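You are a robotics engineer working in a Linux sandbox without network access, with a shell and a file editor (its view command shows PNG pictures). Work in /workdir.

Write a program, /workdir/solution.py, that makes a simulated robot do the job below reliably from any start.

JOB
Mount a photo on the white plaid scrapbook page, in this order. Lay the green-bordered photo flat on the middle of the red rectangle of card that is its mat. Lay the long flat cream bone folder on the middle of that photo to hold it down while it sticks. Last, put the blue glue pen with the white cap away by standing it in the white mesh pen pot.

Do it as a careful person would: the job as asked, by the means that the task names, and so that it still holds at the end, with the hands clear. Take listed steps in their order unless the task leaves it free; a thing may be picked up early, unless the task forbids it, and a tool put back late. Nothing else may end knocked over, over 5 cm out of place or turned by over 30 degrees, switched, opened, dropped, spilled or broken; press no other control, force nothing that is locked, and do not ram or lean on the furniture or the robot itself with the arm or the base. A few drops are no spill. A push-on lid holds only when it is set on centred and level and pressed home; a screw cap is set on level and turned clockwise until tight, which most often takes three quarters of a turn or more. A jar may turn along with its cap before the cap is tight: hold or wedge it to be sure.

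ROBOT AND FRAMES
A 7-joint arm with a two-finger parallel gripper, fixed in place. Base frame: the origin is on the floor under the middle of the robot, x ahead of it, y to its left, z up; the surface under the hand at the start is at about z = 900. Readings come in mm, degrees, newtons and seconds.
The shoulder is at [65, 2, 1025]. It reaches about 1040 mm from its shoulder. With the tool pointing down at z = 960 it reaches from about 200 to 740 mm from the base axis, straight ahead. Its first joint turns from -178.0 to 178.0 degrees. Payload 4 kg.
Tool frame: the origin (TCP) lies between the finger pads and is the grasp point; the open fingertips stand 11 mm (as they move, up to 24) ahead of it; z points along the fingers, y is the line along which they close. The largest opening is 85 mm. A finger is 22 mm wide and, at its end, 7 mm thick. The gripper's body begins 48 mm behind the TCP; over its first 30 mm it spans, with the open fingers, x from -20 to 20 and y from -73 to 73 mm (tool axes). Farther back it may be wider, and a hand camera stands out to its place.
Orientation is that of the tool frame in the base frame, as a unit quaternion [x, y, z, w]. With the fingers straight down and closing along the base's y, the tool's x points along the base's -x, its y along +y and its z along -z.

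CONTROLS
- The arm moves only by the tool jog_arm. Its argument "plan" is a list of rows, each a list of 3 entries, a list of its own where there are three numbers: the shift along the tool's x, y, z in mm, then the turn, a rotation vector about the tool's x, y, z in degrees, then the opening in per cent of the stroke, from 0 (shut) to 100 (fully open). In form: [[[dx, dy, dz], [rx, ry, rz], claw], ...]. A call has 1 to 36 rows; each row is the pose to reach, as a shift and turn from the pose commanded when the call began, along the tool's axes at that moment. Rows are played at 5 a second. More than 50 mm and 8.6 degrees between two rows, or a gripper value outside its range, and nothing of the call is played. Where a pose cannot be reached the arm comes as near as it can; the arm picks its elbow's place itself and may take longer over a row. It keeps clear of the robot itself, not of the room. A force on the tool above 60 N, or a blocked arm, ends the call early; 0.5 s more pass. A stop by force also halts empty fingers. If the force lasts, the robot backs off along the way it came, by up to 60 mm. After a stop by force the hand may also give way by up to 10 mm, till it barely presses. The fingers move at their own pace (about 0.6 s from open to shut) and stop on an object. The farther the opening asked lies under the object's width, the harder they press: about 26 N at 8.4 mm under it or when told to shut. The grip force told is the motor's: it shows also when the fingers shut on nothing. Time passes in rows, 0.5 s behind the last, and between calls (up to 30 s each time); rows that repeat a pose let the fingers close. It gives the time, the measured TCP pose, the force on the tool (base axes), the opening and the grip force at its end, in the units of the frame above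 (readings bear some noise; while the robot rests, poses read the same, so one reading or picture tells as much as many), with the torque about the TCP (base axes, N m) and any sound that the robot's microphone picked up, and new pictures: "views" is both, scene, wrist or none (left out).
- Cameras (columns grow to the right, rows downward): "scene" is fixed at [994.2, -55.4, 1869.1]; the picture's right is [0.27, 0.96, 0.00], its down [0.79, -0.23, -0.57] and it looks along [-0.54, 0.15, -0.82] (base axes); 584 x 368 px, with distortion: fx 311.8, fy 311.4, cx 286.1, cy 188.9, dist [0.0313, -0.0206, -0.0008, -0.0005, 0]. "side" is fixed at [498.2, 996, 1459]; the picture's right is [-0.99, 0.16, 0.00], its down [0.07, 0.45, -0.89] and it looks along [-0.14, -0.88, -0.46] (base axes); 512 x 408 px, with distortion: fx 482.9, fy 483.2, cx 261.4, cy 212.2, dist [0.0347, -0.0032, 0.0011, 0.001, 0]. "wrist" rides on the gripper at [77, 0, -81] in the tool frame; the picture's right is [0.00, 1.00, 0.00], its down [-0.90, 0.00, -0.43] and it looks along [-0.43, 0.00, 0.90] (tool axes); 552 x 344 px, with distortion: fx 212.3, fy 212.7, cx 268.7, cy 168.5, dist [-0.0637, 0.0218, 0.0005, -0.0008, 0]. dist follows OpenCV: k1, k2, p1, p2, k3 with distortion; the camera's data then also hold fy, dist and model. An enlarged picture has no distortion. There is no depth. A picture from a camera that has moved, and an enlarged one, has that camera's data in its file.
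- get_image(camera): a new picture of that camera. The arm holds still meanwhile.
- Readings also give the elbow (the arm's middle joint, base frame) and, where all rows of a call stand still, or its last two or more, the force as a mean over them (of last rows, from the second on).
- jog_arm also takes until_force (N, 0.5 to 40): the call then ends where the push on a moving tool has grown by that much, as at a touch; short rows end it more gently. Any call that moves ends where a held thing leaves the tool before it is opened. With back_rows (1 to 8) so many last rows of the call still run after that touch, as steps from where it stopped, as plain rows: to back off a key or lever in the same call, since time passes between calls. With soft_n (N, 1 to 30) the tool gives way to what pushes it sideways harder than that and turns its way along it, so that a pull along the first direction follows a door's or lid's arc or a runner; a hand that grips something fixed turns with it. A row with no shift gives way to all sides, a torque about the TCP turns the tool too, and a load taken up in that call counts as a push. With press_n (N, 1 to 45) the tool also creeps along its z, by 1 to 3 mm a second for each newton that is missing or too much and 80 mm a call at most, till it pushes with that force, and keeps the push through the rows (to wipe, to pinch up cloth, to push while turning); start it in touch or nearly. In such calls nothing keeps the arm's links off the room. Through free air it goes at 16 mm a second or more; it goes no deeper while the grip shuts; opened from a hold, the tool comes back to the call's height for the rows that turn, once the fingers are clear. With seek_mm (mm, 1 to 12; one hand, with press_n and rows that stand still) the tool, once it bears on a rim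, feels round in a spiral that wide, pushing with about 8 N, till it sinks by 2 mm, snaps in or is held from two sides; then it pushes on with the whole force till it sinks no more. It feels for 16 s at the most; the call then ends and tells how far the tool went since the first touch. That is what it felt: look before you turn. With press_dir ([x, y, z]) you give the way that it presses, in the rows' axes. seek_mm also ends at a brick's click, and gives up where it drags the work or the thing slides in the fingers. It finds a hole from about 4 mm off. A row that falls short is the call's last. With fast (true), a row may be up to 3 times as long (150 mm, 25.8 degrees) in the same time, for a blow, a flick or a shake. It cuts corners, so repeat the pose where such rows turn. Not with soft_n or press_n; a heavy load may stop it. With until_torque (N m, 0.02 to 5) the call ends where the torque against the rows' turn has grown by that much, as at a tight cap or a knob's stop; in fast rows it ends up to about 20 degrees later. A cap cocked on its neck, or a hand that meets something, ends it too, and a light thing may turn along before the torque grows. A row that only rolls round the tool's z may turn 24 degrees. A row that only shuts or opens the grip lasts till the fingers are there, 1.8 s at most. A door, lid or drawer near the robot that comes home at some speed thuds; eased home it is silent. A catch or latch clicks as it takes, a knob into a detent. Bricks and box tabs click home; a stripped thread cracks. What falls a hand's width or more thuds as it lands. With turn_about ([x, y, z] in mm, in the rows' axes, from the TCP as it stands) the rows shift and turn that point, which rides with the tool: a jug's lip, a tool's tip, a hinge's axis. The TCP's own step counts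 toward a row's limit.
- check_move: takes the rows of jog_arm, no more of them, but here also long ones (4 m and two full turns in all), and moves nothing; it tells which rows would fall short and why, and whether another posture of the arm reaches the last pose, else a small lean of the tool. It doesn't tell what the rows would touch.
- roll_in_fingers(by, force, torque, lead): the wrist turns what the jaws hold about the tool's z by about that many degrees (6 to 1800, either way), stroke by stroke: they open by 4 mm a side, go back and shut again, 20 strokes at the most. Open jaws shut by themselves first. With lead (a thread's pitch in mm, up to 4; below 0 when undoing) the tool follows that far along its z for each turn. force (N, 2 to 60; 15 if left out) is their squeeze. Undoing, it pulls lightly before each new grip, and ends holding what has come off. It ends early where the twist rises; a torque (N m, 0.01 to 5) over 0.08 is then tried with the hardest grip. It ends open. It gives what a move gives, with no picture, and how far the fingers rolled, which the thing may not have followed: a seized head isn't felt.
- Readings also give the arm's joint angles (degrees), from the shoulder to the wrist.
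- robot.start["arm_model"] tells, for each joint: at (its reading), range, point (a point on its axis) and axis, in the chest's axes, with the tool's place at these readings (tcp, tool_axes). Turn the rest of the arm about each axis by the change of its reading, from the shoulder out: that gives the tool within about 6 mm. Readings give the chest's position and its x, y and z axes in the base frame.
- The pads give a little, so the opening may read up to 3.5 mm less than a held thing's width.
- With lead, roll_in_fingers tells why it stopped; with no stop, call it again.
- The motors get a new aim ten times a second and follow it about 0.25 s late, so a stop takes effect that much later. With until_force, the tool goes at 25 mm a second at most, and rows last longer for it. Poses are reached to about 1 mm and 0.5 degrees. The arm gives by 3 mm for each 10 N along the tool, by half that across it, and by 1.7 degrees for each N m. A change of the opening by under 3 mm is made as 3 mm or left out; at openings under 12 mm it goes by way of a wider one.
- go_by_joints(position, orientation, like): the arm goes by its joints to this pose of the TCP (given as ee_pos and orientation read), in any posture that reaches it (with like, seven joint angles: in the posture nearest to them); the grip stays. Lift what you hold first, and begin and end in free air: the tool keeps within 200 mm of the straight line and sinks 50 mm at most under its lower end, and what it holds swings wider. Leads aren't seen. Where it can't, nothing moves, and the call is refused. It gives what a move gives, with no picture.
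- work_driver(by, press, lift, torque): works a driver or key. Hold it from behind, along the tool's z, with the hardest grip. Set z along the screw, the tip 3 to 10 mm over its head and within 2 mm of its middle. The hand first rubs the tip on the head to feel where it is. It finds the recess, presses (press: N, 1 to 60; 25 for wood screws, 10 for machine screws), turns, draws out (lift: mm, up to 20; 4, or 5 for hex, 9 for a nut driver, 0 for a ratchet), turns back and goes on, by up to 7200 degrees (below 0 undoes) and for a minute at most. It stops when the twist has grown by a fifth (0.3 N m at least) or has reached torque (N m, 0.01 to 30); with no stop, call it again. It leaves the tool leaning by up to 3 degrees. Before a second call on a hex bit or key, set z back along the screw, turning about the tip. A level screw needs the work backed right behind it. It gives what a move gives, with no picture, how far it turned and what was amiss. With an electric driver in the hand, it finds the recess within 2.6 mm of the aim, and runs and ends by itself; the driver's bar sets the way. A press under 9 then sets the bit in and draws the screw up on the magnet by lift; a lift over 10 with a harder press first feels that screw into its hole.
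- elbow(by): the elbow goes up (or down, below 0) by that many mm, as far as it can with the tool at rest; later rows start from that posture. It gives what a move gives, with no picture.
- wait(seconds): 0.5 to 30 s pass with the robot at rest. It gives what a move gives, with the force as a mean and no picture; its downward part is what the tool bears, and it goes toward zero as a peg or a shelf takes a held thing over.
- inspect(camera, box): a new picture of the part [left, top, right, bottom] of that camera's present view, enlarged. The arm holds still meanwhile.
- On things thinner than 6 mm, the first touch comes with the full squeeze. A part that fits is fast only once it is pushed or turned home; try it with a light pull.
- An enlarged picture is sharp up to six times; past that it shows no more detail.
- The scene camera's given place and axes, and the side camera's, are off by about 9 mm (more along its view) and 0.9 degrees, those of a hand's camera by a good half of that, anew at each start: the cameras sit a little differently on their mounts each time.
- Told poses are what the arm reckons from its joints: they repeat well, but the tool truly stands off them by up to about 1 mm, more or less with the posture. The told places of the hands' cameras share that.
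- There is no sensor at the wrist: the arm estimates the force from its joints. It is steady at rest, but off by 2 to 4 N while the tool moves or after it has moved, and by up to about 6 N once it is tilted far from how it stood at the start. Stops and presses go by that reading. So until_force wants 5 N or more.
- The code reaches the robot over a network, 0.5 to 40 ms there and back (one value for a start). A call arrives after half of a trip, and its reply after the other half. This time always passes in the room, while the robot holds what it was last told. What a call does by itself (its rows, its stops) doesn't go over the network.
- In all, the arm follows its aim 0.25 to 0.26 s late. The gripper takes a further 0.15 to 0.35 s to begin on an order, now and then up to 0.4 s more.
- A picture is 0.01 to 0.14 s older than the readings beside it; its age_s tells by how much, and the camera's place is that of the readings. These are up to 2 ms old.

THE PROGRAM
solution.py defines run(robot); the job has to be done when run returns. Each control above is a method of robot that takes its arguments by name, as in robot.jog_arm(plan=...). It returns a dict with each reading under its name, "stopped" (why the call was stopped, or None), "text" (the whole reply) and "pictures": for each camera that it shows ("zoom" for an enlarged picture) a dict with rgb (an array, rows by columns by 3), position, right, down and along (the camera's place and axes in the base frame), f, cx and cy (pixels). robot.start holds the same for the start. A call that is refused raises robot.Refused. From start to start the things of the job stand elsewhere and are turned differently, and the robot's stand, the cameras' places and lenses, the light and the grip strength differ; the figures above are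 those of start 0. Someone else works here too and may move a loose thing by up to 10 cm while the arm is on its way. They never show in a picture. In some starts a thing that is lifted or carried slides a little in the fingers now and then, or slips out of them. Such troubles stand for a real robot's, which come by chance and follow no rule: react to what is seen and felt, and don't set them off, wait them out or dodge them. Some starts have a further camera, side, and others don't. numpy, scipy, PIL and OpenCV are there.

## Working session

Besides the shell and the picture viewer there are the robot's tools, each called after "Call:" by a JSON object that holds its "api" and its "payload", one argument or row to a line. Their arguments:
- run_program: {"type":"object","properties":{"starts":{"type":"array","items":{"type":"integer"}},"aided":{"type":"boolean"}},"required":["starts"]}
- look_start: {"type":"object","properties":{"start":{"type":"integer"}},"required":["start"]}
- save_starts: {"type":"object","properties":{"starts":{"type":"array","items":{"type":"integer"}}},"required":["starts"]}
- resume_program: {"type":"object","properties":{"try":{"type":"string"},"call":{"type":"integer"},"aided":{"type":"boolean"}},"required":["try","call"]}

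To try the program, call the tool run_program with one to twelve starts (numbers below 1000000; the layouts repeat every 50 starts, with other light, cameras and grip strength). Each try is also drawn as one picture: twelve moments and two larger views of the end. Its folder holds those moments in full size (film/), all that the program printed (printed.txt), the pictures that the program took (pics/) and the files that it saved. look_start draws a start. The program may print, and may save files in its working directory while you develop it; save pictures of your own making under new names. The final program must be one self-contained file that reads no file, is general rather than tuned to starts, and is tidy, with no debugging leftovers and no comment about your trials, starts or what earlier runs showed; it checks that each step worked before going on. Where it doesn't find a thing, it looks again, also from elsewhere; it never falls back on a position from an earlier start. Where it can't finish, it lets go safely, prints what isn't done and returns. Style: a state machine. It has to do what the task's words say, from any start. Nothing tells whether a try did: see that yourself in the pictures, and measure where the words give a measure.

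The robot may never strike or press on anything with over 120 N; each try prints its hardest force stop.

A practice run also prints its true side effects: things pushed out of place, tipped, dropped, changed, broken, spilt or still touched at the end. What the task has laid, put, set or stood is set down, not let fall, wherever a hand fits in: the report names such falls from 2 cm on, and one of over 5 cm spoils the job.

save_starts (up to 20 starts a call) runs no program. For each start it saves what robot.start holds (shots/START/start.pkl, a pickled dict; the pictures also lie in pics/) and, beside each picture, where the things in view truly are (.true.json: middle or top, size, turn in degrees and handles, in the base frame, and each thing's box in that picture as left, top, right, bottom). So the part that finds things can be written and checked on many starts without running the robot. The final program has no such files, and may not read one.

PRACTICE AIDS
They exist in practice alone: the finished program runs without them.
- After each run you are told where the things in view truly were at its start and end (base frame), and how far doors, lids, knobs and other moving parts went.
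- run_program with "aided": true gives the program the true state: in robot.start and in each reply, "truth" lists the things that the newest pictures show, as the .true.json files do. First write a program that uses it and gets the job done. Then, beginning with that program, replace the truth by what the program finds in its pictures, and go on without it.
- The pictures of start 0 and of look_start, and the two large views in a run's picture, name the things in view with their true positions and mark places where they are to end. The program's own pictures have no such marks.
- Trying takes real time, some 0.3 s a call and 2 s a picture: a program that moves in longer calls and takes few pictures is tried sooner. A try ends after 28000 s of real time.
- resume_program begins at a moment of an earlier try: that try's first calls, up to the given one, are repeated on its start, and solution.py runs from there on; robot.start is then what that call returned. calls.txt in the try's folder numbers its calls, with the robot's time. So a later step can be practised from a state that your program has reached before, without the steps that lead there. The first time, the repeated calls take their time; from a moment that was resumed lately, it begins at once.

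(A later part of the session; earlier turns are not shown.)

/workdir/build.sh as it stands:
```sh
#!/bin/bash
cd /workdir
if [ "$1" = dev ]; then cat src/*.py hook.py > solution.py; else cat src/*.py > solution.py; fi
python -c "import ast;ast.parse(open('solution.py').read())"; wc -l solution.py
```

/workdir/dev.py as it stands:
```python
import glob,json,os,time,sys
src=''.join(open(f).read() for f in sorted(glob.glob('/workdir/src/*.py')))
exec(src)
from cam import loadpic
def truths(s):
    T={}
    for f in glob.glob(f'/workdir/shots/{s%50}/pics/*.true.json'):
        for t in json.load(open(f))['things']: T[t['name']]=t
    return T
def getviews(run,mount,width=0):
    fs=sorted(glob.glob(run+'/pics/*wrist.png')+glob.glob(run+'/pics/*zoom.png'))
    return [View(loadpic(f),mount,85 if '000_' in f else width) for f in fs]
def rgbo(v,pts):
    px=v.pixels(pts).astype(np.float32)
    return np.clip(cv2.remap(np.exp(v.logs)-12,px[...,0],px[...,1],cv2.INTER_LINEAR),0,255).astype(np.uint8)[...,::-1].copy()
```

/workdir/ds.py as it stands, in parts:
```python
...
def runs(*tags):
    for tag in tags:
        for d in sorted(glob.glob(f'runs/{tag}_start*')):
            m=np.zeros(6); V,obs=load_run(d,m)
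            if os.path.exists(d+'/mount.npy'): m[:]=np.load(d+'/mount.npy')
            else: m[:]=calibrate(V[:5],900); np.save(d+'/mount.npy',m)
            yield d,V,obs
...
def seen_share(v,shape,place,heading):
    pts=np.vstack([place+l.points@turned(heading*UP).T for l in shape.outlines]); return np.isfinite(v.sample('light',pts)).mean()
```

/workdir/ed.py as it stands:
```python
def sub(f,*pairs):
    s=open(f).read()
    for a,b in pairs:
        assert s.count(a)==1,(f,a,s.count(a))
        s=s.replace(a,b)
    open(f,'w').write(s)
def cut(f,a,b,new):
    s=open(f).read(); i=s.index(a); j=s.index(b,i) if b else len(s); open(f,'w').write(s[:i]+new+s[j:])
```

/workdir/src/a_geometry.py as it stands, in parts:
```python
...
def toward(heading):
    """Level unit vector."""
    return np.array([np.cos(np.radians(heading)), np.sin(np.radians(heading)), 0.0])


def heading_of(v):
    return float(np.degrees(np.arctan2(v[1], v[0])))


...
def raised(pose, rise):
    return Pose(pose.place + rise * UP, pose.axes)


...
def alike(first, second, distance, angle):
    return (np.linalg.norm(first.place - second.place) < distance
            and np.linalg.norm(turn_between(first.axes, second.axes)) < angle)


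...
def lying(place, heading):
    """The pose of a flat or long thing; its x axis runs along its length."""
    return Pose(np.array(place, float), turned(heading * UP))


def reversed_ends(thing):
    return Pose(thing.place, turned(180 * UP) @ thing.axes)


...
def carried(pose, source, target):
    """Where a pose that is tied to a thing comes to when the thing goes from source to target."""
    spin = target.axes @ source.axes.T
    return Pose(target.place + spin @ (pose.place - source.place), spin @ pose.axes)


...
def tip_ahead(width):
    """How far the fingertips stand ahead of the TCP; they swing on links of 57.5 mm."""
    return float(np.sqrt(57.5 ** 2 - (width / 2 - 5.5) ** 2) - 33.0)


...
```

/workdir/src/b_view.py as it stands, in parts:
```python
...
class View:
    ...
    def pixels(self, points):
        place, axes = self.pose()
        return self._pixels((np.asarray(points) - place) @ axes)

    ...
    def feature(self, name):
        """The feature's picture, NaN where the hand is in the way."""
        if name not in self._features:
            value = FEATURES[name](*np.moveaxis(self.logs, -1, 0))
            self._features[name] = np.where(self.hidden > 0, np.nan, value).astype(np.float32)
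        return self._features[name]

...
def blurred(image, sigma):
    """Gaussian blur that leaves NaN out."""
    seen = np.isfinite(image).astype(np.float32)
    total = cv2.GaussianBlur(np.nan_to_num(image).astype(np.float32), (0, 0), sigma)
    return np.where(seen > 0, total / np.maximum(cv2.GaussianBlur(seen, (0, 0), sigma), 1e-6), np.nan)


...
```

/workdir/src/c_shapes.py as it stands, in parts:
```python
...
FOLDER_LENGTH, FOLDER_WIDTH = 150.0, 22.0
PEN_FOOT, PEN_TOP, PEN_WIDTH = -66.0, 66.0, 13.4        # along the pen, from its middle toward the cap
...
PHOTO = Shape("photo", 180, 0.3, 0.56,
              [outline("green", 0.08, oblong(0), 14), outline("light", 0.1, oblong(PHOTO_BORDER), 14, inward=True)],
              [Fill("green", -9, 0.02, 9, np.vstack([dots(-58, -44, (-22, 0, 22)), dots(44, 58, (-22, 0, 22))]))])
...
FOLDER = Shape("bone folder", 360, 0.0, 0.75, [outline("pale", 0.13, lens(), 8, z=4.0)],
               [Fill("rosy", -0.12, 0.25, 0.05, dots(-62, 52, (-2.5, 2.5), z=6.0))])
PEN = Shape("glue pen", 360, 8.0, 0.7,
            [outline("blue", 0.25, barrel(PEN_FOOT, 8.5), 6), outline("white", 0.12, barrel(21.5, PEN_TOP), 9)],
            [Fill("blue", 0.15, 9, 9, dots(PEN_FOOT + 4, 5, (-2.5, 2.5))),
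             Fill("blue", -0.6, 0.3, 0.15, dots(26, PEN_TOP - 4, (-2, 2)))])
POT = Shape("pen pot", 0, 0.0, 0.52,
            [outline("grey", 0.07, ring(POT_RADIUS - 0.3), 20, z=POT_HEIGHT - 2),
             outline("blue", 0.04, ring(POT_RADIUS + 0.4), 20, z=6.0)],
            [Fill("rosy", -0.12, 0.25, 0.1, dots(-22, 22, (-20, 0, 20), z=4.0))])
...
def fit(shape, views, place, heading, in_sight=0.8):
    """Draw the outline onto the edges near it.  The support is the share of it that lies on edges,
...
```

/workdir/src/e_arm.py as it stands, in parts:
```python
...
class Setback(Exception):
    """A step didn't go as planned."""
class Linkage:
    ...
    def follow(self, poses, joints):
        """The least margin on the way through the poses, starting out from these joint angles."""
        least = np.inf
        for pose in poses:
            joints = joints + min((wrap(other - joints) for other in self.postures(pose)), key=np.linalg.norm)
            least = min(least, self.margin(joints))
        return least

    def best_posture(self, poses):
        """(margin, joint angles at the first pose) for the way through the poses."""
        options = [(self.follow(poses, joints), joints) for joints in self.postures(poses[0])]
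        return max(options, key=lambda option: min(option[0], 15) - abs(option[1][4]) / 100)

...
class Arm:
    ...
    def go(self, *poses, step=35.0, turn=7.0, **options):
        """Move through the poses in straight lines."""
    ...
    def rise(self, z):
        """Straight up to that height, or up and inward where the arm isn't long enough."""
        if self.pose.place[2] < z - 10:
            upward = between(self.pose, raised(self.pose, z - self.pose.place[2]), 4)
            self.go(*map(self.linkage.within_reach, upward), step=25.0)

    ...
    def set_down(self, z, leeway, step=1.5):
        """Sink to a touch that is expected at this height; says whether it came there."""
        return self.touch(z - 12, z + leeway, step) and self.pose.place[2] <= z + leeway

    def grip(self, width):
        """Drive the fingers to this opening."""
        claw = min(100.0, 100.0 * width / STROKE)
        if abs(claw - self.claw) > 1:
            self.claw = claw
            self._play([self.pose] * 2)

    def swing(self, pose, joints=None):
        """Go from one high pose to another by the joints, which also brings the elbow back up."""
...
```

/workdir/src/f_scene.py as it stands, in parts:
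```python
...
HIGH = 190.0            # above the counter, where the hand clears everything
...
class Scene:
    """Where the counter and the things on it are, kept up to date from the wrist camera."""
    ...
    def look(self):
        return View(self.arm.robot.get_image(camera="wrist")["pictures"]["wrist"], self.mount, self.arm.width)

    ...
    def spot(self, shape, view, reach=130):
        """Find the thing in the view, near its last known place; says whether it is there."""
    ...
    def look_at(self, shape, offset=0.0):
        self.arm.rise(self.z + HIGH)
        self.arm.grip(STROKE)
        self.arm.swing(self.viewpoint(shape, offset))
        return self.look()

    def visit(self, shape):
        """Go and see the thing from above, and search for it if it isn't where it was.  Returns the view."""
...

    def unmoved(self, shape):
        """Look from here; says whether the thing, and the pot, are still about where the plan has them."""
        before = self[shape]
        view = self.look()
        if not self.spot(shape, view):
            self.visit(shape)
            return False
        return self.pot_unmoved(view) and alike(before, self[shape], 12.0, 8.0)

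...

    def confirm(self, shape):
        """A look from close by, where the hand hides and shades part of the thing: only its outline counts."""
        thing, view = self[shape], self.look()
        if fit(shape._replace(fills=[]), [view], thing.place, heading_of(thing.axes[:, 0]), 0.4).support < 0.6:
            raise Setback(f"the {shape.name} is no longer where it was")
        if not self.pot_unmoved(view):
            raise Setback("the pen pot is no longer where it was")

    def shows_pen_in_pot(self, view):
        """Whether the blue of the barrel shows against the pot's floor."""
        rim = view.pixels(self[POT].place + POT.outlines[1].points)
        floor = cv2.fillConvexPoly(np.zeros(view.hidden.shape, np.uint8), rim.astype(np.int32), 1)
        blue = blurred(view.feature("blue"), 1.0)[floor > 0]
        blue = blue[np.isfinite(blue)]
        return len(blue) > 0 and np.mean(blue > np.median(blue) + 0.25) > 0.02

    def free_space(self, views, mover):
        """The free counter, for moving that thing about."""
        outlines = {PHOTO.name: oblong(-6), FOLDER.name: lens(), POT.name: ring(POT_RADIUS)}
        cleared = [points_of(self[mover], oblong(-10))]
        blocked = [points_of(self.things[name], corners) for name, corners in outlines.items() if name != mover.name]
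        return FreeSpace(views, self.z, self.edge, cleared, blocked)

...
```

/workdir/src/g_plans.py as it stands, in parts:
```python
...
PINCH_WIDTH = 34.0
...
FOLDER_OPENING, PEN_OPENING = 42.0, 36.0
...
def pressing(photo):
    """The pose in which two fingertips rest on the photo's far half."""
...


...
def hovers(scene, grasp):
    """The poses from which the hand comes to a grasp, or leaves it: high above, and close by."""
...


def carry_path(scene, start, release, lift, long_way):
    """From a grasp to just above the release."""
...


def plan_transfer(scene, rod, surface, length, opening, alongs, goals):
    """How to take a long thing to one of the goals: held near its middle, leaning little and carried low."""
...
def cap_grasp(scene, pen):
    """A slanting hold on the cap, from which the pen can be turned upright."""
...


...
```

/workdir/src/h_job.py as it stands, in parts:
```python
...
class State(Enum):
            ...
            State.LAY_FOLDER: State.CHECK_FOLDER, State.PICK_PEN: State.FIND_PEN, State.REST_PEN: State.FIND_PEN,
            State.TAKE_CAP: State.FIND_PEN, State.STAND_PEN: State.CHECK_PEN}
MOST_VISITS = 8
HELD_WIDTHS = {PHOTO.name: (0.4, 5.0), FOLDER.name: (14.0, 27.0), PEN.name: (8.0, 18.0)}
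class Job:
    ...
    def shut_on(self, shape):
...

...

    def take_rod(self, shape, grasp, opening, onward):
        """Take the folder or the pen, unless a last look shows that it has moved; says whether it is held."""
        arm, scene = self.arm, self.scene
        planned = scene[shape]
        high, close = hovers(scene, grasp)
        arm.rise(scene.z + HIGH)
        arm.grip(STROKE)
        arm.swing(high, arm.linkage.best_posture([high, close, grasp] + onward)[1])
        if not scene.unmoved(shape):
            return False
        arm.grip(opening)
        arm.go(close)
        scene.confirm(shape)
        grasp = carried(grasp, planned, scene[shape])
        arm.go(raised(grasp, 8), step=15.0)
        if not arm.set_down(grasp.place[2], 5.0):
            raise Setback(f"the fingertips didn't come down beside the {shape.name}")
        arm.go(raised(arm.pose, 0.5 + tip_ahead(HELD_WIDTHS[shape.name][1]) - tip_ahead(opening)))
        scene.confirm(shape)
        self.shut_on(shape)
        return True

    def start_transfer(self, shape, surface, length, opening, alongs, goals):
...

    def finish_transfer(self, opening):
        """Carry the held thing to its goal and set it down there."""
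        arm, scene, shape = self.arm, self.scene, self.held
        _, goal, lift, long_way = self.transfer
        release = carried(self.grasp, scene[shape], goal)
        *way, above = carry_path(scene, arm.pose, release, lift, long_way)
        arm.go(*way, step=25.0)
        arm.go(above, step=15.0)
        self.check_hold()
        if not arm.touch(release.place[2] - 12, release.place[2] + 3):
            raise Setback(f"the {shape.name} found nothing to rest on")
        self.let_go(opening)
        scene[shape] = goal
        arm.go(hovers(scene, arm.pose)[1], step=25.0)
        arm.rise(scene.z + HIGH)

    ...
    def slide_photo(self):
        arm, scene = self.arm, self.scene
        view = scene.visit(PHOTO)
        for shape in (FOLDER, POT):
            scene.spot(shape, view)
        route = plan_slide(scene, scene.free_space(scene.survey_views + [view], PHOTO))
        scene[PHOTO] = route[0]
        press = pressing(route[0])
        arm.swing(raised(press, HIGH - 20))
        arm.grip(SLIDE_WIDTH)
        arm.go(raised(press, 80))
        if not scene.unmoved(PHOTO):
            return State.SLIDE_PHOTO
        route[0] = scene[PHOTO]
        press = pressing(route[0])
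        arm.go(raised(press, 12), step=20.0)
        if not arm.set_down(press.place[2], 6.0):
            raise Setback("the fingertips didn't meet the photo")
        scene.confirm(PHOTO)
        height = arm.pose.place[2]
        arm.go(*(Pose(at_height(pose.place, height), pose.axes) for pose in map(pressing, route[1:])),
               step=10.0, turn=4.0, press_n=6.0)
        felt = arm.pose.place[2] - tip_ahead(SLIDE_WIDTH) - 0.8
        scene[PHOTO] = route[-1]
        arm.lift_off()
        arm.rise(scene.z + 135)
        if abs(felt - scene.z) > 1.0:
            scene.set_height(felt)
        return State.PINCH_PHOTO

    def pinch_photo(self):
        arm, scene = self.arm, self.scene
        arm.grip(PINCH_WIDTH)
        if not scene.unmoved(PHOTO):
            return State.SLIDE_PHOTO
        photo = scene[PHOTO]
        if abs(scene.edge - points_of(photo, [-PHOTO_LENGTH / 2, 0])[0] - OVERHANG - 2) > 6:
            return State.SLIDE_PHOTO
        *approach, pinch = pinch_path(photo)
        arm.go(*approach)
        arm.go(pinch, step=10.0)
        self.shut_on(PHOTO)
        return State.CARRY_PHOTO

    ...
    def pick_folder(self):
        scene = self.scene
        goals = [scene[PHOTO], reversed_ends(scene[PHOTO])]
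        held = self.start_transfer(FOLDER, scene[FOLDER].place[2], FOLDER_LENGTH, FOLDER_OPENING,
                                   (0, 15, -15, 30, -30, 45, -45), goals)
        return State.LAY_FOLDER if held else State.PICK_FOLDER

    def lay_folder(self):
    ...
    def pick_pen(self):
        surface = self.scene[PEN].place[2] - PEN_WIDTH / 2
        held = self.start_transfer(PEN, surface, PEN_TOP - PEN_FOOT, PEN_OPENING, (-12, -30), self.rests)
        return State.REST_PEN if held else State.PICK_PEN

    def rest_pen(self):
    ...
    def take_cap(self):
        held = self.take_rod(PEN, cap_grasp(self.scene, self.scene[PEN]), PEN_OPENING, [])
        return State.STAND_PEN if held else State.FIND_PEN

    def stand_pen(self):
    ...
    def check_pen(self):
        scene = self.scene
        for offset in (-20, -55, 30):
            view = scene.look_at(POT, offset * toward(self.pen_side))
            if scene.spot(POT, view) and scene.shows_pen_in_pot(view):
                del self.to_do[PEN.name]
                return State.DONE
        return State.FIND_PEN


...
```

View /workdir/v/a.png

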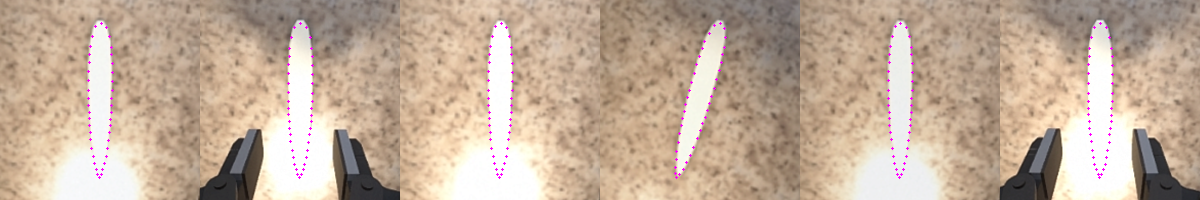

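```bash
cd /workdir && python - <<'E'
from ed import *
cut('src/f_scene.py','    def unmoved(','    def free_space','''    def confirm(self, shape):
        """Check from close by that the thing, and the pot, are still where the plan has them.
        The hand, its shadow and glare may hide much of the thing, so part of its outline will do."""
        thing, pot, view = self[shape], self[POT], self.look()
        if fit(shape._replace(fills=[]), [view], thing.place, heading_of(thing.axes[:, 0]), 0.4).support < 0.45:
            raise Setback(f"the {shape.name} is no longer where it was")
        if self.spot(POT, view) and not alike(pot, self[POT], 15.0, 180.0):
            raise Setback("the pen pot is no longer where it was")

    def shows_pen_in_pot(self, view):
        """Whether the blue of the barrel shows against the pot's floor; it does so only in a slanting view."""
        rim = view.pixels(self[POT].place + POT.outlines[1].points)
        floor = cv2.fillConvexPoly(np.zeros(view.hidden.shape, np.uint8), rim.astype(np.int32), 1)
        blue = blurred(view.feature("blue"), 1.0)[floor > 0]
        blue = blue[np.isfinite(blue)]
        return len(blue) > 0 and np.mean(blue > np.median(blue) + 0.18) > 0.015

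''')
cut('src/h_job.py','    def take_rod(','    def finish_transfer','''    def take_rod(self, shape, grasp, opening, onward):
        """Take the folder or the pen, in a posture that also serves for the poses that follow."""
        arm, scene = self.arm, self.scene
        high, close = hovers(scene, grasp)
        arm.rise(scene.z + HIGH)
        arm.swing(high, arm.linkage.best_posture([high, close, grasp] + onward)[1])
        arm.grip(opening)
        arm.go(close)
        scene.confirm(shape)
        arm.go(raised(grasp, 8), step=15.0)
        if not arm.set_down(grasp.place[2], 5.0):
            raise Setback(f"the fingertips didn't come down beside the {shape.name}")
        arm.go(raised(arm.pose, 0.5 + tip_ahead(HELD_WIDTHS[shape.name][1]) - tip_ahead(opening)))
        scene.confirm(shape)
        self.shut_on(shape)

    def start_transfer(self, shape, surface, length, opening, alongs, goals):
        rod = self.scene[shape]
        self.transfer = grasp, goal, lift, long_way = plan_transfer(self.scene, rod, surface, length, opening, alongs, goals)
        self.take_rod(shape, grasp, opening, carry_path(self.scene, grasp, carried(grasp, rod, goal), lift, long_way))

''')
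sub('src/h_job.py',
('''        if not scene.unmoved(PHOTO):
            return State.SLIDE_PHOTO
        route[0] = scene[PHOTO]
        press = pressing(route[0])
''','''        scene.confirm(PHOTO)
'''),
('''        arm.grip(PINCH_WIDTH)
        if not scene.unmoved(PHOTO):
            return State.SLIDE_PHOTO
        photo = scene[PHOTO]
''','''        if not scene.spot(PHOTO, scene.look()):
            scene.visit(PHOTO)
            arm.swing(raised(pressing(scene[PHOTO]), HIGH - 20))
        arm.grip(PINCH_WIDTH)
        photo = scene[PHOTO]
'''),
('''        goals = [scene[PHOTO], reversed_ends(scene[PHOTO])]
        held = self.start_transfer(FOLDER, scene[FOLDER].place[2], FOLDER_LENGTH, FOLDER_OPENING,
                                   (0, 15, -15, 30, -30, 45, -45), goals)
        return State.LAY_FOLDER if held else State.PICK_FOLDER
''','''        scene.spot(POT, scene.visit(FOLDER))
        self.start_transfer(FOLDER, scene[FOLDER].place[2], FOLDER_LENGTH, FOLDER_OPENING,
                            (0, 15, -15, 30, -30, 45, -45), [scene[PHOTO], reversed_ends(scene[PHOTO])])
        return State.LAY_FOLDER
'''),
('''        held = self.start_transfer(PEN, surface, PEN_TOP - PEN_FOOT, PEN_OPENING, (-12, -30), self.rests)
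        return State.REST_PEN if held else State.PICK_PEN
''','''        self.start_transfer(PEN, surface, PEN_TOP - PEN_FOOT, PEN_OPENING, (-12, -30), self.rests)
        return State.REST_PEN
'''),
('''        held = self.take_rod(PEN, cap_grasp(self.scene, self.scene[PEN]), PEN_OPENING, [])
        return State.STAND_PEN if held else State.FIND_PEN
''','''        self.take_rod(PEN, cap_grasp(self.scene, self.scene[PEN]), PEN_OPENING, [])
        return State.STAND_PEN
'''),
('''        for offset in (-20, -55, 30):
            view = scene.look_at(POT, offset * toward(self.pen_side))
''','''        for turn in (180, 135, 225, 60, 300):
            view = scene.look_at(POT, 110 * toward(self.pen_side + turn))
'''),
('''State.TAKE_CAP: State.FIND_PEN, State.STAND_PEN: State.CHECK_PEN}''','''State.TAKE_CAP: State.FIND_PEN, State.STAND_PEN: State.CHECK_PEN, State.FIND_PEN: State.CHECK_PEN}'''))
E
./build.sh dev; cat > t10.py <<'E'
from ds import *
for d,V,obs in runs('012','013'):
    r=[]
    for i,n,p,h in obs:
        if n!='pen pot' or seen_share(V[i],POT,p,0)<0.5: continue
        sc=Scene(None); sc[POT]=lying(p,0)
        if len(r)<12: r.append((V[i].state[:2]+V[i].state[-2:].lower()+('+' if sc.shows_pen_in_pot(V[i]) else '-')))
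    print(d[5:],' '.join(r))
E
python t10.py
```

```text
1363 solution.py
012_start11 FIen- STen- CHen+ CHen+ CHen+
012_start13 SLto- PIto- PIer- FIen- STen- CHen+ CHen- CHen+
012_start14 FIen- CHen- CHen- CHen- STen- CHen+
012_start16 SLto- PIer- PIer- FIen- STen- CHen+ CHen- CHen+
012_start17 SLto- PIer- PIer- FIen- STen+ CHen+
012_start6 PIer- PIer- FIen- CHen- CHen- CHen- STen+ CHen+
012_start8 PIer- FIen- STen- CHen+
012_start9 PIer- PIer- PIer- FIen- STen- CHen+
013_start18 PIto- PIer- FIen- STen- CHen- CHen+ CHen-
013_start19 FIen- STen- CHen- CHen+ CHen-
013_start20 PIer- PIer-
013_start21 SLto- SLto- PIer- PIer- FIen- STen- CHen- CHen+ CHen-
013_start22 FIen- STen- CHen- CHen+ CHen-
013_start23 PIer- FIen- STen- CHen- CHen- CHen-
013_start24 PIer- FIen- STen- CHen- CHen- CHen-
013_start25 FIen- STen- CHen- CHen- CHen-
```

Call:
{"api": "run_program", "payload": {
  "starts": [20,56,64,75,26,27,28,29],
  "aided": true
}}

```text
start 20: the program ran to its end; ended at 227 s after 107 calls; force stops 0; side effects: none; picture: runs/014_start20/film.png
truly, at the start (base frame, mm): green matted photo middle [320.0, 80.0, 900.0], its own corners [[271.0, 147.0, 900.0], [280.0, 7.0, 900.0], [369.0, 13.0, 900.0], [360.0, 153.0, 900.0]], 100% lying open; red matted photo middle [685.0, 95.0, 903.0], its own corners [[642.0, 24.0, 903.0], [767.0, 86.0, 903.0], [728.0, 166.0, 903.0], [602.0, 104.0, 903.0]], 100% lying open; bone folder middle [254.0, 183.0, 903.0], turned -170.0 degrees; glue pen middle [682.0, -197.0, 909.0], turned -84.0 degrees; pen pot middle [293.0, 462.0, 949.0], turned -31.0 degrees
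truly, at the end (base frame, mm): green matted photo middle [685.0, 95.0, 904.0], its own corners [[728.0, 166.0, 904.0], [602.0, 104.0, 904.0], [642.0, 24.0, 904.0], [767.0, 86.0, 904.0]], 100% lying open; red matted photo middle [685.0, 95.0, 903.0], its own corners [[642.0, 24.0, 903.0], [767.0, 86.0, 903.0], [728.0, 166.0, 903.0], [602.0, 103.0, 903.0]], 100% lying open; bone folder middle [686.0, 96.0, 907.0], turned 26.0 degrees; glue pen middle [294.0, 440.0, 965.0], turned -1.0 degrees; pen pot middle [293.0, 462.0, 949.0], turned -31.0 degrees; pen cap middle [295.0, 430.0, 1012.0], turned -1.0 degrees; rubber roller middle [480.0, 660.0, 916.0], turned to 0.0 degrees (shut 0.0, open 360.0); brayer roller middle [551.0, 659.0, 910.0], turned -90.0 degrees; journaling card middle [600.0, 460.0, 900.0], its own corners [[567.0, 513.0, 900.0], [558.0, 413.0, 900.0], [634.0, 407.0, 900.0], [642.0, 506.0, 900.0]], 100% lying open
truly, parts that move: tape gun cover turns from 0 (shut) to 120 (open) degrees: -0 at the start, -0 to -0 on the way, -0 at the end; tape gun roller turns from 0 (shut) to 360 (open) degrees: 0 at the start, 0 to 0 on the way, 0 at the end; tape gun trigger slides from 0 (shut) to 6 (open) mm: -0 at the start, -0 to -0 on the way, -0 at the end; rubber roller turns from 0 (shut) to 360 (open) degrees: 0 at the start, 0 to 0 on the way, 0 at the end; embosser lever turns from 0 (shut) to 30 (open) degrees: -0 at the start, -0 to -0 on the way, -0 at the end
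All done.

start 56: the program ran to its end; ended at 237 s after 124 calls; force stops 0; side effects: none; picture: runs/014_start56/film.png
truly, at the start (base frame, mm): green matted photo middle [320.0, 30.0, 900.0], its own corners [[271.0, 97.0, 900.0], [280.0, -43.0, 900.0], [369.0, -37.0, 900.0], [360.0, 103.0, 900.0]], 100% lying open; red matted photo middle [685.0, 45.0, 903.0], its own corners [[642.0, -26.0, 903.0], [767.0, 36.0, 903.0], [728.0, 116.0, 903.0], [602.0, 54.0, 903.0]], 100% lying open; bone folder middle [366.0, 301.0, 903.0], turned 26.0 degrees; glue pen middle [682.0, -247.0, 909.0], turned -84.0 degrees; pen pot middle [342.0, 496.0, 949.0], turned -123.0 degrees
truly, at the end (base frame, mm): green matted photo middle [684.0, 44.0, 904.0], its own corners [[727.0, 115.0, 904.0], [601.0, 53.0, 904.0], [641.0, -27.0, 904.0], [766.0, 35.0, 904.0]], 100% lying open; red matted photo middle [685.0, 45.0, 903.0], its own corners [[642.0, -26.0, 903.0], [767.0, 36.0, 903.0], [728.0, 116.0, 903.0], [602.0, 54.0, 903.0]], 100% lying open; bone folder middle [684.0, 44.0, 907.0], turned 26.0 degrees; glue pen middle [341.0, 474.0, 964.0], turned -1.0 degrees; pen pot middle [342.0, 496.0, 949.0], turned -123.0 degrees; pen cap middle [341.0, 463.0, 1012.0], turned -1.0 degrees; rubber roller middle [480.0, 610.0, 916.0], turned to 0.0 degrees (shut 0.0, open 360.0); brayer roller middle [551.0, 609.0, 910.0], turned -90.0 degrees; top drawer middle [407.0, 400.0, 779.0], slid to 0.0 (shut 0.0, open 475.0); journaling card middle [600.0, 410.0, 900.0], its own corners [[567.0, 463.0, 900.0], [558.0, 363.0, 900.0], [634.0, 357.0, 900.0], [642.0, 456.0, 900.0]], 100% lying open
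truly, parts that move: tape gun cover turns from 0 (shut) to 120 (open) degrees: -0 at the start, -0 to -0 on the way, -0 at the end; rubber roller turns from 0 (shut) to 360 (open) degrees: 0 at the start, 0 to 0 on the way, 0 at the end; top drawer slides from 0 (shut) to 475 (open) mm: 0 at the start, 0 to 0 on the way, 0 at the end; embosser lever turns from 0 (shut) to 30 (open) degrees: -0 at the start, -0 to -0 on the way, -0 at the end; left cupboard door turns from 0 (shut) to 108 (open) degrees: 0 at the start, 0 to 0 on the way, 0 at the end; second drawer slides from 0 (shut) to 475 (open) mm: 0 at the start, 0 to 0 on the way, 0 at the end; third drawer slides from 0 (shut) to 475 (open) mm: 0 at the start, 0 to 0 on the way, 0 at the end; embossing die slides from 0 (shut) to 12 (open) mm: -0 at the start, -0 to -0 on the way, -0 at the end
LAY_FOLDER: stopped in row 15: the held thing left the tool; the commanded pose is now the measured one
All done.

start 64: the program ran to its end; ended at 218 s after 107 calls; force stops 0; side effects: none; picture: runs/014_start64/film.png
truly, at the start (base frame, mm): green matted photo middle [370.0, 30.0, 900.0], its own corners [[321.0, 97.0, 900.0], [330.0, -43.0, 900.0], [419.0, -37.0, 900.0], [410.0, 103.0, 900.0]], 100% lying open; red matted photo middle [735.0, 45.0, 903.0], its own corners [[692.0, -26.0, 903.0], [817.0, 36.0, 903.0], [778.0, 116.0, 903.0], [652.0, 54.0, 903.0]], 100% lying open; bone folder middle [397.0, 143.0, 903.0], turned 14.0 degrees; glue pen middle [732.0, -247.0, 909.0], turned -84.0 degrees; pen pot middle [251.0, 483.0, 949.0], turned 156.0 degrees
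truly, at the end (base frame, mm): green matted photo middle [734.0, 45.0, 904.0], its own corners [[776.0, 116.0, 904.0], [652.0, 52.0, 904.0], [692.0, -27.0, 904.0], [817.0, 37.0, 904.0]], 100% lying open; red matted photo middle [734.0, 45.0, 903.0], its own corners [[691.0, -26.0, 903.0], [817.0, 36.0, 903.0], [777.0, 116.0, 903.0], [652.0, 54.0, 903.0]], 100% lying open; bone folder middle [734.0, 44.0, 907.0], turned 27.0 degrees; glue pen middle [251.0, 461.0, 964.0], turned 0.0 degrees; pen pot middle [251.0, 483.0, 949.0], turned 156.0 degrees; pen cap middle [251.0, 451.0, 1012.0], turned 0.0 degrees; rubber roller middle [530.0, 610.0, 916.0], turned to 0.0 degrees (shut 0.0, open 360.0); brayer roller middle [601.0, 609.0, 910.0], turned -90.0 degrees
truly, parts that move: tape gun cover turns from 0 (shut) to 120 (open) degrees: -0 at the start, -0 to -0 on the way, -0 at the end; tape gun trigger slides from 0 (shut) to 6 (open) mm: -0 at the start, -0 to -0 on the way, -0 at the end; tape gun roller turns from 0 (shut) to 360 (open) degrees: 0 at the start, 0 to 0 on the way, 0 at the end; rubber roller turns from 0 (shut) to 360 (open) degrees: 0 at the start, 0 to 0 on the way, 0 at the end
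All done.

start 75: the program ran to its end; ended at 280 s after 144 calls; force stops 0; side effects: none; picture: runs/014_start75/film.png
truly, at the start (base frame, mm): green matted photo middle [320.0, 30.0, 900.0], its own corners [[271.0, 97.0, 900.0], [280.0, -43.0, 900.0], [369.0, -37.0, 900.0], [360.0, 103.0, 900.0]], 100% lying open; red matted photo middle [685.0, 45.0, 903.0], its own corners [[642.0, -26.0, 903.0], [767.0, 36.0, 903.0], [728.0, 116.0, 903.0], [602.0, 54.0, 903.0]], 100% lying open; bone folder middle [284.0, 278.0, 903.0], turned -19.0 degrees; glue pen middle [682.0, -247.0, 909.0], turned -84.0 degrees; pen pot middle [229.0, 416.0, 949.0], turned 42.0 degrees; round paper ornament middle [558.0, -90.0, 905.0], turned 0.0 degrees; bow tail middle [534.0, -170.0, 906.0]; striped paper ornament middle [570.0, -132.0, 905.0], turned 1.0 degrees; paper bell middle [549.0, -173.0, 905.0], turned 0.0 degrees; bow tail middle [575.0, -152.0, 904.0]; plaid scrapbook page middle [650.0, -50.0, 903.0], its own corners [[497.0, -202.0, 903.0], [802.0, -203.0, 903.0], [802.0, 102.0, 903.0], [498.0, 102.0, 903.0]], 100% lying open; bow tail middle [571.0, -205.0, 903.0]; adhesive roll middle [311.0, -309.0, 910.0], turned 0.0 degrees; tape gun cover middle [285.0, -338.0, 934.0], turned to -0.0 degrees (shut 0.0, open 120.0); hanging twine middle [701.0, -99.0, 904.0]
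truly, at the end (base frame, mm): green matted photo middle [685.0, 45.0, 904.0], its own corners [[728.0, 116.0, 904.0], [602.0, 54.0, 904.0], [641.0, -26.0, 904.0], [767.0, 36.0, 904.0]], 100% lying open; red matted photo middle [685.0, 45.0, 903.0], its own corners [[642.0, -26.0, 903.0], [767.0, 36.0, 903.0], [728.0, 116.0, 903.0], [602.0, 54.0, 903.0]], 100% lying open; bone folder middle [684.0, 45.0, 907.0], turned 26.0 degrees; glue pen middle [233.0, 394.0, 964.0], turned -136.0 degrees; pen pot middle [229.0, 416.0, 949.0], turned 42.0 degrees; pen cap middle [235.0, 384.0, 1012.0], turned -136.0 degrees; rubber roller middle [480.0, 610.0, 916.0], turned to 0.0 degrees (shut 0.0, open 360.0); brayer roller middle [551.0, 609.0, 910.0], turned -90.0 degrees; journaling card middle [600.0, 410.0, 900.0], its own corners [[567.0, 463.0, 900.0], [558.0, 363.0, 900.0], [634.0, 357.0, 900.0], [642.0, 456.0, 900.0]], 100% lying open
truly, parts that move: tape gun cover turns from 0 (shut) to 120 (open) degrees: -0 at the start, -0 to -0 on the way, -0 at the end; tape gun roller turns from 0 (shut) to 360 (open) degrees: 0 at the start, 0 to 0 on the way, 0 at the end; tape gun trigger slides from 0 (shut) to 6 (open) mm: -0 at the start, -0 to -0 on the way, -0 at the end; rubber roller turns from 0 (shut) to 360 (open) degrees: 0 at the start, 0 to 0 on the way, 0 at the end; embosser lever turns from 0 (shut) to 30 (open) degrees: -0 at the start, -0 to -0 on the way, -0 at the end; top drawer slides from 0 (shut) to 475 (open) mm: 0 at the start, 0 to 0 on the way, 0 at the end
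PICK_FOLDER: the bone folder is no longer where it was
STAND_PEN: stopped in row 8: the held thing left the tool; the commanded pose is now the measured one
All done.

start 26: the program ran to its end; ended at 245 s after 123 calls; force stops 0; side effects: none; picture: runs/014_start26/film.png
truly, at the start (base frame, mm): green matted photo middle [320.0, -20.0, 900.0], its own corners [[271.0, 47.0, 900.0], [280.0, -93.0, 900.0], [369.0, -87.0, 900.0], [360.0, 53.0, 900.0]], 100% lying open; red matted photo middle [685.0, -5.0, 903.0], its own corners [[642.0, -76.0, 903.0], [767.0, -14.0, 903.0], [728.0, 66.0, 903.0], [602.0, 4.0, 903.0]], 100% lying open; bone folder middle [384.0, 162.0, 903.0], turned 127.0 degrees; glue pen middle [682.0, -297.0, 909.0], turned -84.0 degrees; pen pot middle [274.0, 352.0, 949.0], turned -114.0 degrees; adhesive roll middle [311.0, -359.0, 910.0], turned 0.0 degrees; tape gun cover middle [285.0, -388.0, 934.0], turned to -0.0 degrees (shut 0.0, open 120.0); bow tail middle [534.0, -220.0, 906.0]; paper bell middle [549.0, -223.0, 905.0], turned 0.0 degrees; tape gun middle [291.0, -422.0, 915.0], turned 0.0 degrees; round paper ornament middle [558.0, -140.0, 905.0], turned 0.0 degrees; striped paper ornament middle [570.0, -182.0, 905.0], turned 1.0 degrees; bow tail middle [575.0, -202.0, 904.0]; bow tail middle [571.0, -255.0, 903.0]; tape gun roller middle [393.0, -441.0, 919.0], turned to 0.0 degrees (shut 0.0, open 360.0); tape gun trigger middle [230.0, -473.0, 917.0], slid to -0.0 (shut 0.0, open 6.0)
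truly, at the end (base frame, mm): green matted photo middle [684.0, -7.0, 904.0], its own corners [[728.0, 64.0, 904.0], [602.0, 2.0, 904.0], [641.0, -78.0, 904.0], [767.0, -17.0, 904.0]], 100% lying open; red matted photo middle [685.0, -5.0, 903.0], its own corners [[642.0, -76.0, 903.0], [767.0, -14.0, 903.0], [728.0, 66.0, 903.0], [602.0, 4.0, 903.0]], 100% lying open; bone folder middle [684.0, -9.0, 907.0], turned 26.0 degrees; glue pen middle [270.0, 330.0, 965.0], turned 14.0 degrees; pen pot middle [274.0, 352.0, 949.0], turned -114.0 degrees; pen cap middle [266.0, 322.0, 1012.0], turned 14.0 degrees; rubber roller middle [480.0, 560.0, 916.0], turned to 0.0 degrees (shut 0.0, open 360.0); brayer roller middle [551.0, 559.0, 910.0], turned -90.0 degrees; journaling card middle [600.0, 360.0, 900.0], its own corners [[567.0, 413.0, 900.0], [558.0, 313.0, 900.0], [634.0, 307.0, 900.0], [642.0, 406.0, 900.0]], 100% lying open
truly, parts that move: tape gun cover turns from 0 (shut) to 120 (open) degrees: -0 at the start, -0 to -0 on the way, -0 at the end; tape gun roller turns from 0 (shut) to 360 (open) degrees: 0 at the start, 0 to 0 on the way, 0 at the end; tape gun trigger slides from 0 (shut) to 6 (open) mm: -0 at the start, -0 to -0 on the way, -0 at the end; rubber roller turns from 0 (shut) to 360 (open) degrees: 0 at the start, 0 to 0 on the way, 0 at the end; embosser lever turns from 0 (shut) to 30 (open) degrees: -0 at the start, -0 to -0 on the way, -0 at the end
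All done.

start 27: the program ran to its end; ended at 233 s after 119 calls; force stops 0; side effects: none; picture: runs/014_start27/film.png
truly, at the start (base frame, mm): green matted photo middle [320.0, -20.0, 900.0], its own corners [[271.0, 47.0, 900.0], [280.0, -93.0, 900.0], [369.0, -87.0, 900.0], [360.0, 53.0, 900.0]], 100% lying open; red matted photo middle [685.0, -5.0, 903.0], its own corners [[642.0, -76.0, 903.0], [767.0, -14.0, 903.0], [728.0, 66.0, 903.0], [602.0, 4.0, 903.0]], 100% lying open; bone folder middle [389.0, 91.0, 903.0], turned 18.0 degrees; glue pen middle [682.0, -297.0, 909.0], turned -84.0 degrees; pen pot middle [240.0, 374.0, 949.0], turned 131.0 degrees; journaling card middle [600.0, 360.0, 900.0], its own corners [[567.0, 413.0, 900.0], [558.0, 313.0, 900.0], [634.0, 307.0, 900.0], [642.0, 406.0, 900.0]], 100% lying open; top drawer middle [407.0, 350.0, 779.0], slid to 0.0 (shut 0.0, open 475.0); rubber roller middle [480.0, 560.0, 916.0], turned to 0.0 degrees (shut 0.0, open 360.0)
truly, at the end (base frame, mm): green matted photo middle [686.0, -5.0, 904.0], its own corners [[729.0, 65.0, 904.0], [604.0, 4.0, 904.0], [643.0, -76.0, 904.0], [769.0, -14.0, 904.0]], 100% lying open; red matted photo middle [684.0, -4.0, 903.0], its own corners [[642.0, -75.0, 903.0], [767.0, -13.0, 903.0], [727.0, 67.0, 903.0], [602.0, 4.0, 903.0]], 100% lying open; bone folder middle [686.0, -7.0, 907.0], turned 26.0 degrees; glue pen middle [253.0, 383.0, 963.0], turned -1.0 degrees; pen pot middle [240.0, 374.0, 949.0], turned 131.0 degrees; pen cap middle [263.0, 398.0, 1008.0], turned -1.0 degrees; rubber roller middle [480.0, 560.0, 916.0], turned to 0.0 degrees (shut 0.0, open 360.0); top drawer middle [407.0, 350.0, 779.0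], slid to 0.0 (shut 0.0, open 475.0); brayer roller middle [551.0, 559.0, 910.0], turned -90.0 degrees
truly, parts that move: top drawer slides from 0 (shut) to 475 (open) mm: 0 at the start, 0 to 0 on the way, 0 at the end; rubber roller turns from 0 (shut) to 360 (open) degrees: 0 at the start, 0 to 0 on the way, 0 at the end; tape gun cover turns from 0 (shut) to 120 (open) degrees: -0 at the start, -0 to -0 on the way, -0 at the end; embosser lever turns from 0 (shut) to 30 (open) degrees: -0 at the start, -0 to -0 on the way, -0 at the end; left cupboard door turns from 0 (shut) to 108 (open) degrees: 0 at the start, 0 to 0 on the way, 0 at the end
PICK_FOLDER: the bone folder is no longer where it was
All done.

start 28: the program ran to its end; ended at 254 s after 119 calls; force stops 0; side effects: none; picture: runs/014_start28/film.png
truly, at the start (base frame, mm): green matted photo middle [320.0, 30.0, 900.0], its own corners [[271.0, 97.0, 900.0], [280.0, -43.0, 900.0], [369.0, -37.0, 900.0], [360.0, 103.0, 900.0]], 100% lying open; red matted photo middle [685.0, 45.0, 903.0], its own corners [[642.0, -26.0, 903.0], [767.0, 36.0, 903.0], [728.0, 116.0, 903.0], [602.0, 54.0, 903.0]], 100% lying open; bone folder middle [185.0, 208.0, 903.0], turned -103.0 degrees; glue pen middle [682.0, -247.0, 909.0], turned -84.0 degrees; pen pot middle [322.0, 462.0, 949.0], turned 152.0 degrees
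truly, at the end (base frame, mm): green matted photo middle [685.0, 45.0, 904.0], its own corners [[729.0, 115.0, 904.0], [603.0, 54.0, 904.0], [642.0, -26.0, 904.0], [768.0, 35.0, 904.0]], 100% lying open; red matted photo middle [685.0, 44.0, 903.0], its own corners [[642.0, -26.0, 903.0], [768.0, 35.0, 903.0], [728.0, 115.0, 903.0], [603.0, 53.0, 903.0]], 100% lying open; bone folder middle [683.0, 43.0, 907.0], turned 27.0 degrees; glue pen middle [320.0, 440.0, 965.0], turned 1.0 degrees; pen pot middle [322.0, 462.0, 949.0], turned 152.0 degrees; pen cap middle [320.0, 430.0, 1012.0], turned 1.0 degrees; rubber roller middle [480.0, 610.0, 916.0], turned to 0.0 degrees (shut 0.0, open 360.0); brayer roller middle [551.0, 609.0, 910.0], turned -90.0 degrees; journaling card middle [600.0, 410.0, 900.0], its own corners [[567.0, 463.0, 900.0], [558.0, 363.0, 900.0], [634.0, 357.0, 900.0], [642.0, 456.0, 900.0]], 100% lying open
truly, parts that move: tape gun cover turns from 0 (shut) to 120 (open) degrees: -0 at the start, -0 to -0 on the way, -0 at the end; tape gun trigger slides from 0 (shut) to 6 (open) mm: -0 at the start, -0 to -0 on the way, -0 at the end; rubber roller turns from 0 (shut) to 360 (open) degrees: 0 at the start, 0 to 0 on the way, 0 at the end
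PICK_FOLDER: the bone folder is no longer where it was
All done.

start 29: the program ran to its end; ended at 249 s after 119 calls; force stops 0; side effects: none; picture: runs/014_start29/film.png
truly, at the start (base frame, mm): green matted photo middle [320.0, 30.0, 900.0], its own corners [[271.0, 97.0, 900.0], [280.0, -43.0, 900.0], [369.0, -37.0, 900.0], [360.0, 103.0, 900.0]], 100% lying open; red matted photo middle [685.0, 45.0, 903.0], its own corners [[642.0, -26.0, 903.0], [767.0, 36.0, 903.0], [728.0, 116.0, 903.0], [602.0, 54.0, 903.0]], 100% lying open; bone folder middle [227.0, 357.0, 903.0], turned 123.0 degrees; glue pen middle [682.0, -247.0, 909.0], turned -84.0 degrees; pen pot middle [356.0, 296.0, 949.0], turned 172.0 degrees
truly, at the end (base frame, mm): green matted photo middle [684.0, 44.0, 904.0], its own corners [[727.0, 115.0, 904.0], [601.0, 53.0, 904.0], [640.0, -27.0, 904.0], [766.0, 35.0, 904.0]], 100% lying open; red matted photo middle [685.0, 45.0, 903.0], its own corners [[642.0, -26.0, 903.0], [767.0, 36.0, 903.0], [728.0, 116.0, 903.0], [602.0, 54.0, 903.0]], 100% lying open; bone folder middle [684.0, 43.0, 907.0], turned -154.0 degrees; glue pen middle [374.0, 291.0, 964.0], turned -7.0 degrees; pen pot middle [356.0, 296.0, 949.0], turned 172.0 degrees; pen cap middle [389.0, 295.0, 1010.0], turned -7.0 degrees; top drawer middle [407.0, 400.0, 779.0], slid to 0.0 (shut 0.0, open 475.0); rubber roller middle [480.0, 610.0, 916.0], turned to 0.0 degrees (shut 0.0, open 360.0); journaling card middle [600.0, 410.0, 900.0], its own corners [[567.0, 463.0, 900.0], [558.0, 363.0, 900.0], [634.0, 357.0, 900.0], [642.0, 456.0, 900.0]], 100% lying open; brayer roller middle [551.0, 609.0, 910.0], turned -90.0 degrees
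truly, parts that move: tape gun cover turns from 0 (shut) to 120 (open) degrees: -0 at the start, -0 to -0 on the way, -0 at the end; tape gun trigger slides from 0 (shut) to 6 (open) mm: -0 at the start, -0 to -0 on the way, -0 at the end; rubber roller turns from 0 (shut) to 360 (open) degrees: 0 at the start, 0 to 0 on the way, 0 at the end; top drawer slides from 0 (shut) to 475 (open) mm: 0 at the start, 0 to 0 on the way, 0 at the end; embosser lever turns from 0 (shut) to 30 (open) degrees: -0 at the start, -0 to -0 on the way, -0 at the end; left cupboard door turns from 0 (shut) to 108 (open) degrees: 0 at the start, 0 to 0 on the way, 0 at the end; second drawer slides from 0 (shut) to 475 (open) mm: 0 at the start, 0 to 0 on the way, 0 at the end
PICK_FOLDER: the bone folder is no longer where it was
All done.
```

```bash
cd /workdir && cat > s.py <<'E'
import sys,glob,re
for d in sorted(glob.glob('runs/%s_start*'%sys.argv[1]),key=lambda d:int(d.split('start')[1])):
    L=open(d+'/log.txt').read().splitlines()
    st=[l for l in L if l and l[0]!=' ']
    ab={'SURVEY':'S','SLIDE_PHOTO':'sl','PINCH_PHOTO':'pi','CARRY_PHOTO':'ca','LAY_PHOTO':'la','CHECK_PHOTO':'cP','PICK_FOLDER':'pF','LAY_FOLDER':'lF','CHECK_FOLDER':'cF','FIND_PEN':'fN','PICK_PEN':'pN','REST_PEN':'rN','TAKE_CAP':'tc','STAND_PEN':'sN','CHECK_PEN':'cN'}
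    print(d[5:],' '.join(ab.get(x,x) for x in st))
    cur=''
    for l in L:
        if l and l[0]!=' ': cur=l
        show='EXC' in l or 'REFUSED' in l or 'NOTE' in l or 'INHAND' in l
        m=re.match(r'     (find|confirm) (.*?) (\d )?\[.* s(\S+) err (\S+) (\S+) (\S+)',l)
        if m:
            s=float(m[4]); e=(float(m[5])**2+float(m[6])**2)**.5
            sure={'photo':.56,'red mat':.75,'bone folder':.75,'glue pen':.7,'pen pot':.52,'end of the photo':.6}[m[2]]
            if m[1]=='confirm': show=s<0.7 
            elif m[2]=='pen pot': show=(s>=sure and e>5) or (s<sure+.08 and cur in('STAND_PEN','SURVEY'))
            elif m[2]=='end of the photo': show=s<sure+.1 or e>9
            else: show=s<sure+.08 or e>3.5
        if 'truth moved' in l and cur.startswith(('PICK','TAKE','SURVEY','FIND','CHECK','PINCH')) or 'truth moved pen pot' in l: show=True
        if 'truth moved glue' in l and cur=='STAND_PEN' and re.search(r'90\d\.0\] \S+ \S+$',l): show=True
        if show: print('    ',ab.get(cur,cur),l.strip()[:120])
E
python s.py 014
```

```text
014_start20 S sl pi ca la cP pF lF cF fN pN rN fN tc sN cN
     sl find bone folder 1 [255.2, 184.5, 900.0] -170.4 s0.80 err 1.2 1.5 -0.4
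     cF find bone folder 1 [687.4, 96.9, 903.7] 26.4 s0.81 err 1.4 0.9 0.4
014_start26 S sl pi sl pi ca la cP pF lF cF fN pN rN fN tc sN cN
     sl #28 go_by_joints REFUSED it found no way there; nothing moved
     sl find bone folder 1 [383.5, 160.8, 900.0] 126.3 s0.71 err -0.5 -1.2 -0.7
014_start27 S sl pi ca la cP pF pF lF cF fN pN rN fN tc sN cN
     pF truth moved bone folder [389.0, 91.0, 903.0] -> [335.0, 40.0, 903.0] 17.0 0
     pF confirm bone folder [392.5, 92.4, 900.0] 19.9 s0.33 err 57.5 53.4 2.9
     pF EXC Setback('the bone folder is no longer where it was')
     cN truth moved glue pen [246.0, 352.0, 965.0] -> [253.0, 383.0, 963.0] -1.0 22
014_start28 S sl pi ca la cP pF pF lF cF fN pN rN fN tc sN cN
     S find glue pen 5 [691.2, -248.6, 908.0] 5.6 s0.97 err 3.7 -2.2 -0.4
     sl find bone folder 1 [188.4, 219.4, 900.0] 78.3 s0.54 err 3.4 11.4 -178.7
     pF truth moved bone folder [185.0, 208.0, 903.0] -> [224.0, 154.0, 903.0] -105.0 0
     pF confirm bone folder [185.0, 205.4, 900.0] -102.0 s0.15 err -39.0 51.4 3.0
     pF EXC Setback('the bone folder is no longer where it was')
     pF find bone folder 1 [224.2, 150.8, 900.0] -104.4 s0.75 err 0.2 -3.2 0.6
014_start29 S sl pi ca la cP pF pF lF cF fN pN rN fN tc sN cN
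     pF truth moved bone folder [227.0, 357.0, 903.0] -> [260.0, 299.0, 903.0] 123.0 0
     pF confirm bone folder [227.0, 354.3, 900.0] 119.1 s0.24 err -33.0 55.3 -3.9
     pF EXC Setback('the bone folder is no longer where it was')
     cN truth moved glue pen [356.0, 274.0, 965.0] -> [374.0, 291.0, 964.0] -7.0 18
014_start56 S sl pi ca la cP pF lF cF pF lF cF fN pN rN fN tc sN cN
     lF EXC Setback('stopped in row 15: the held thing left the tool; the commanded pose is now the measured one')
014_start64 S sl pi ca la cP pF lF cF fN pN rN fN tc sN cN
014_start75 S sl pi ca la cP pF pF lF cF fN pN rN fN tc sN cN fN tc sN cN
     pF truth moved bone folder [284.0, 278.0, 903.0] -> [273.0, 193.0, 903.0] -16.0 0
     pF confirm bone folder [288.1, 274.9, 900.0] -22.8 s0.27 err 15.1 81.9 -6.8
     pF EXC Setback('the bone folder is no longer where it was')
     sN truth moved glue pen [380.0, -103.0, 907.0] -> [401.0, -72.0, 907.0] -178.0 90
     sN EXC Setback('stopped in row 8: the held thing left the tool; the commanded pose is now the measured one')
     fN find glue pen 1 [402.8, -68.1, 906.7] 92.2 s1.00 err -1.3 9.4 -179.8
```

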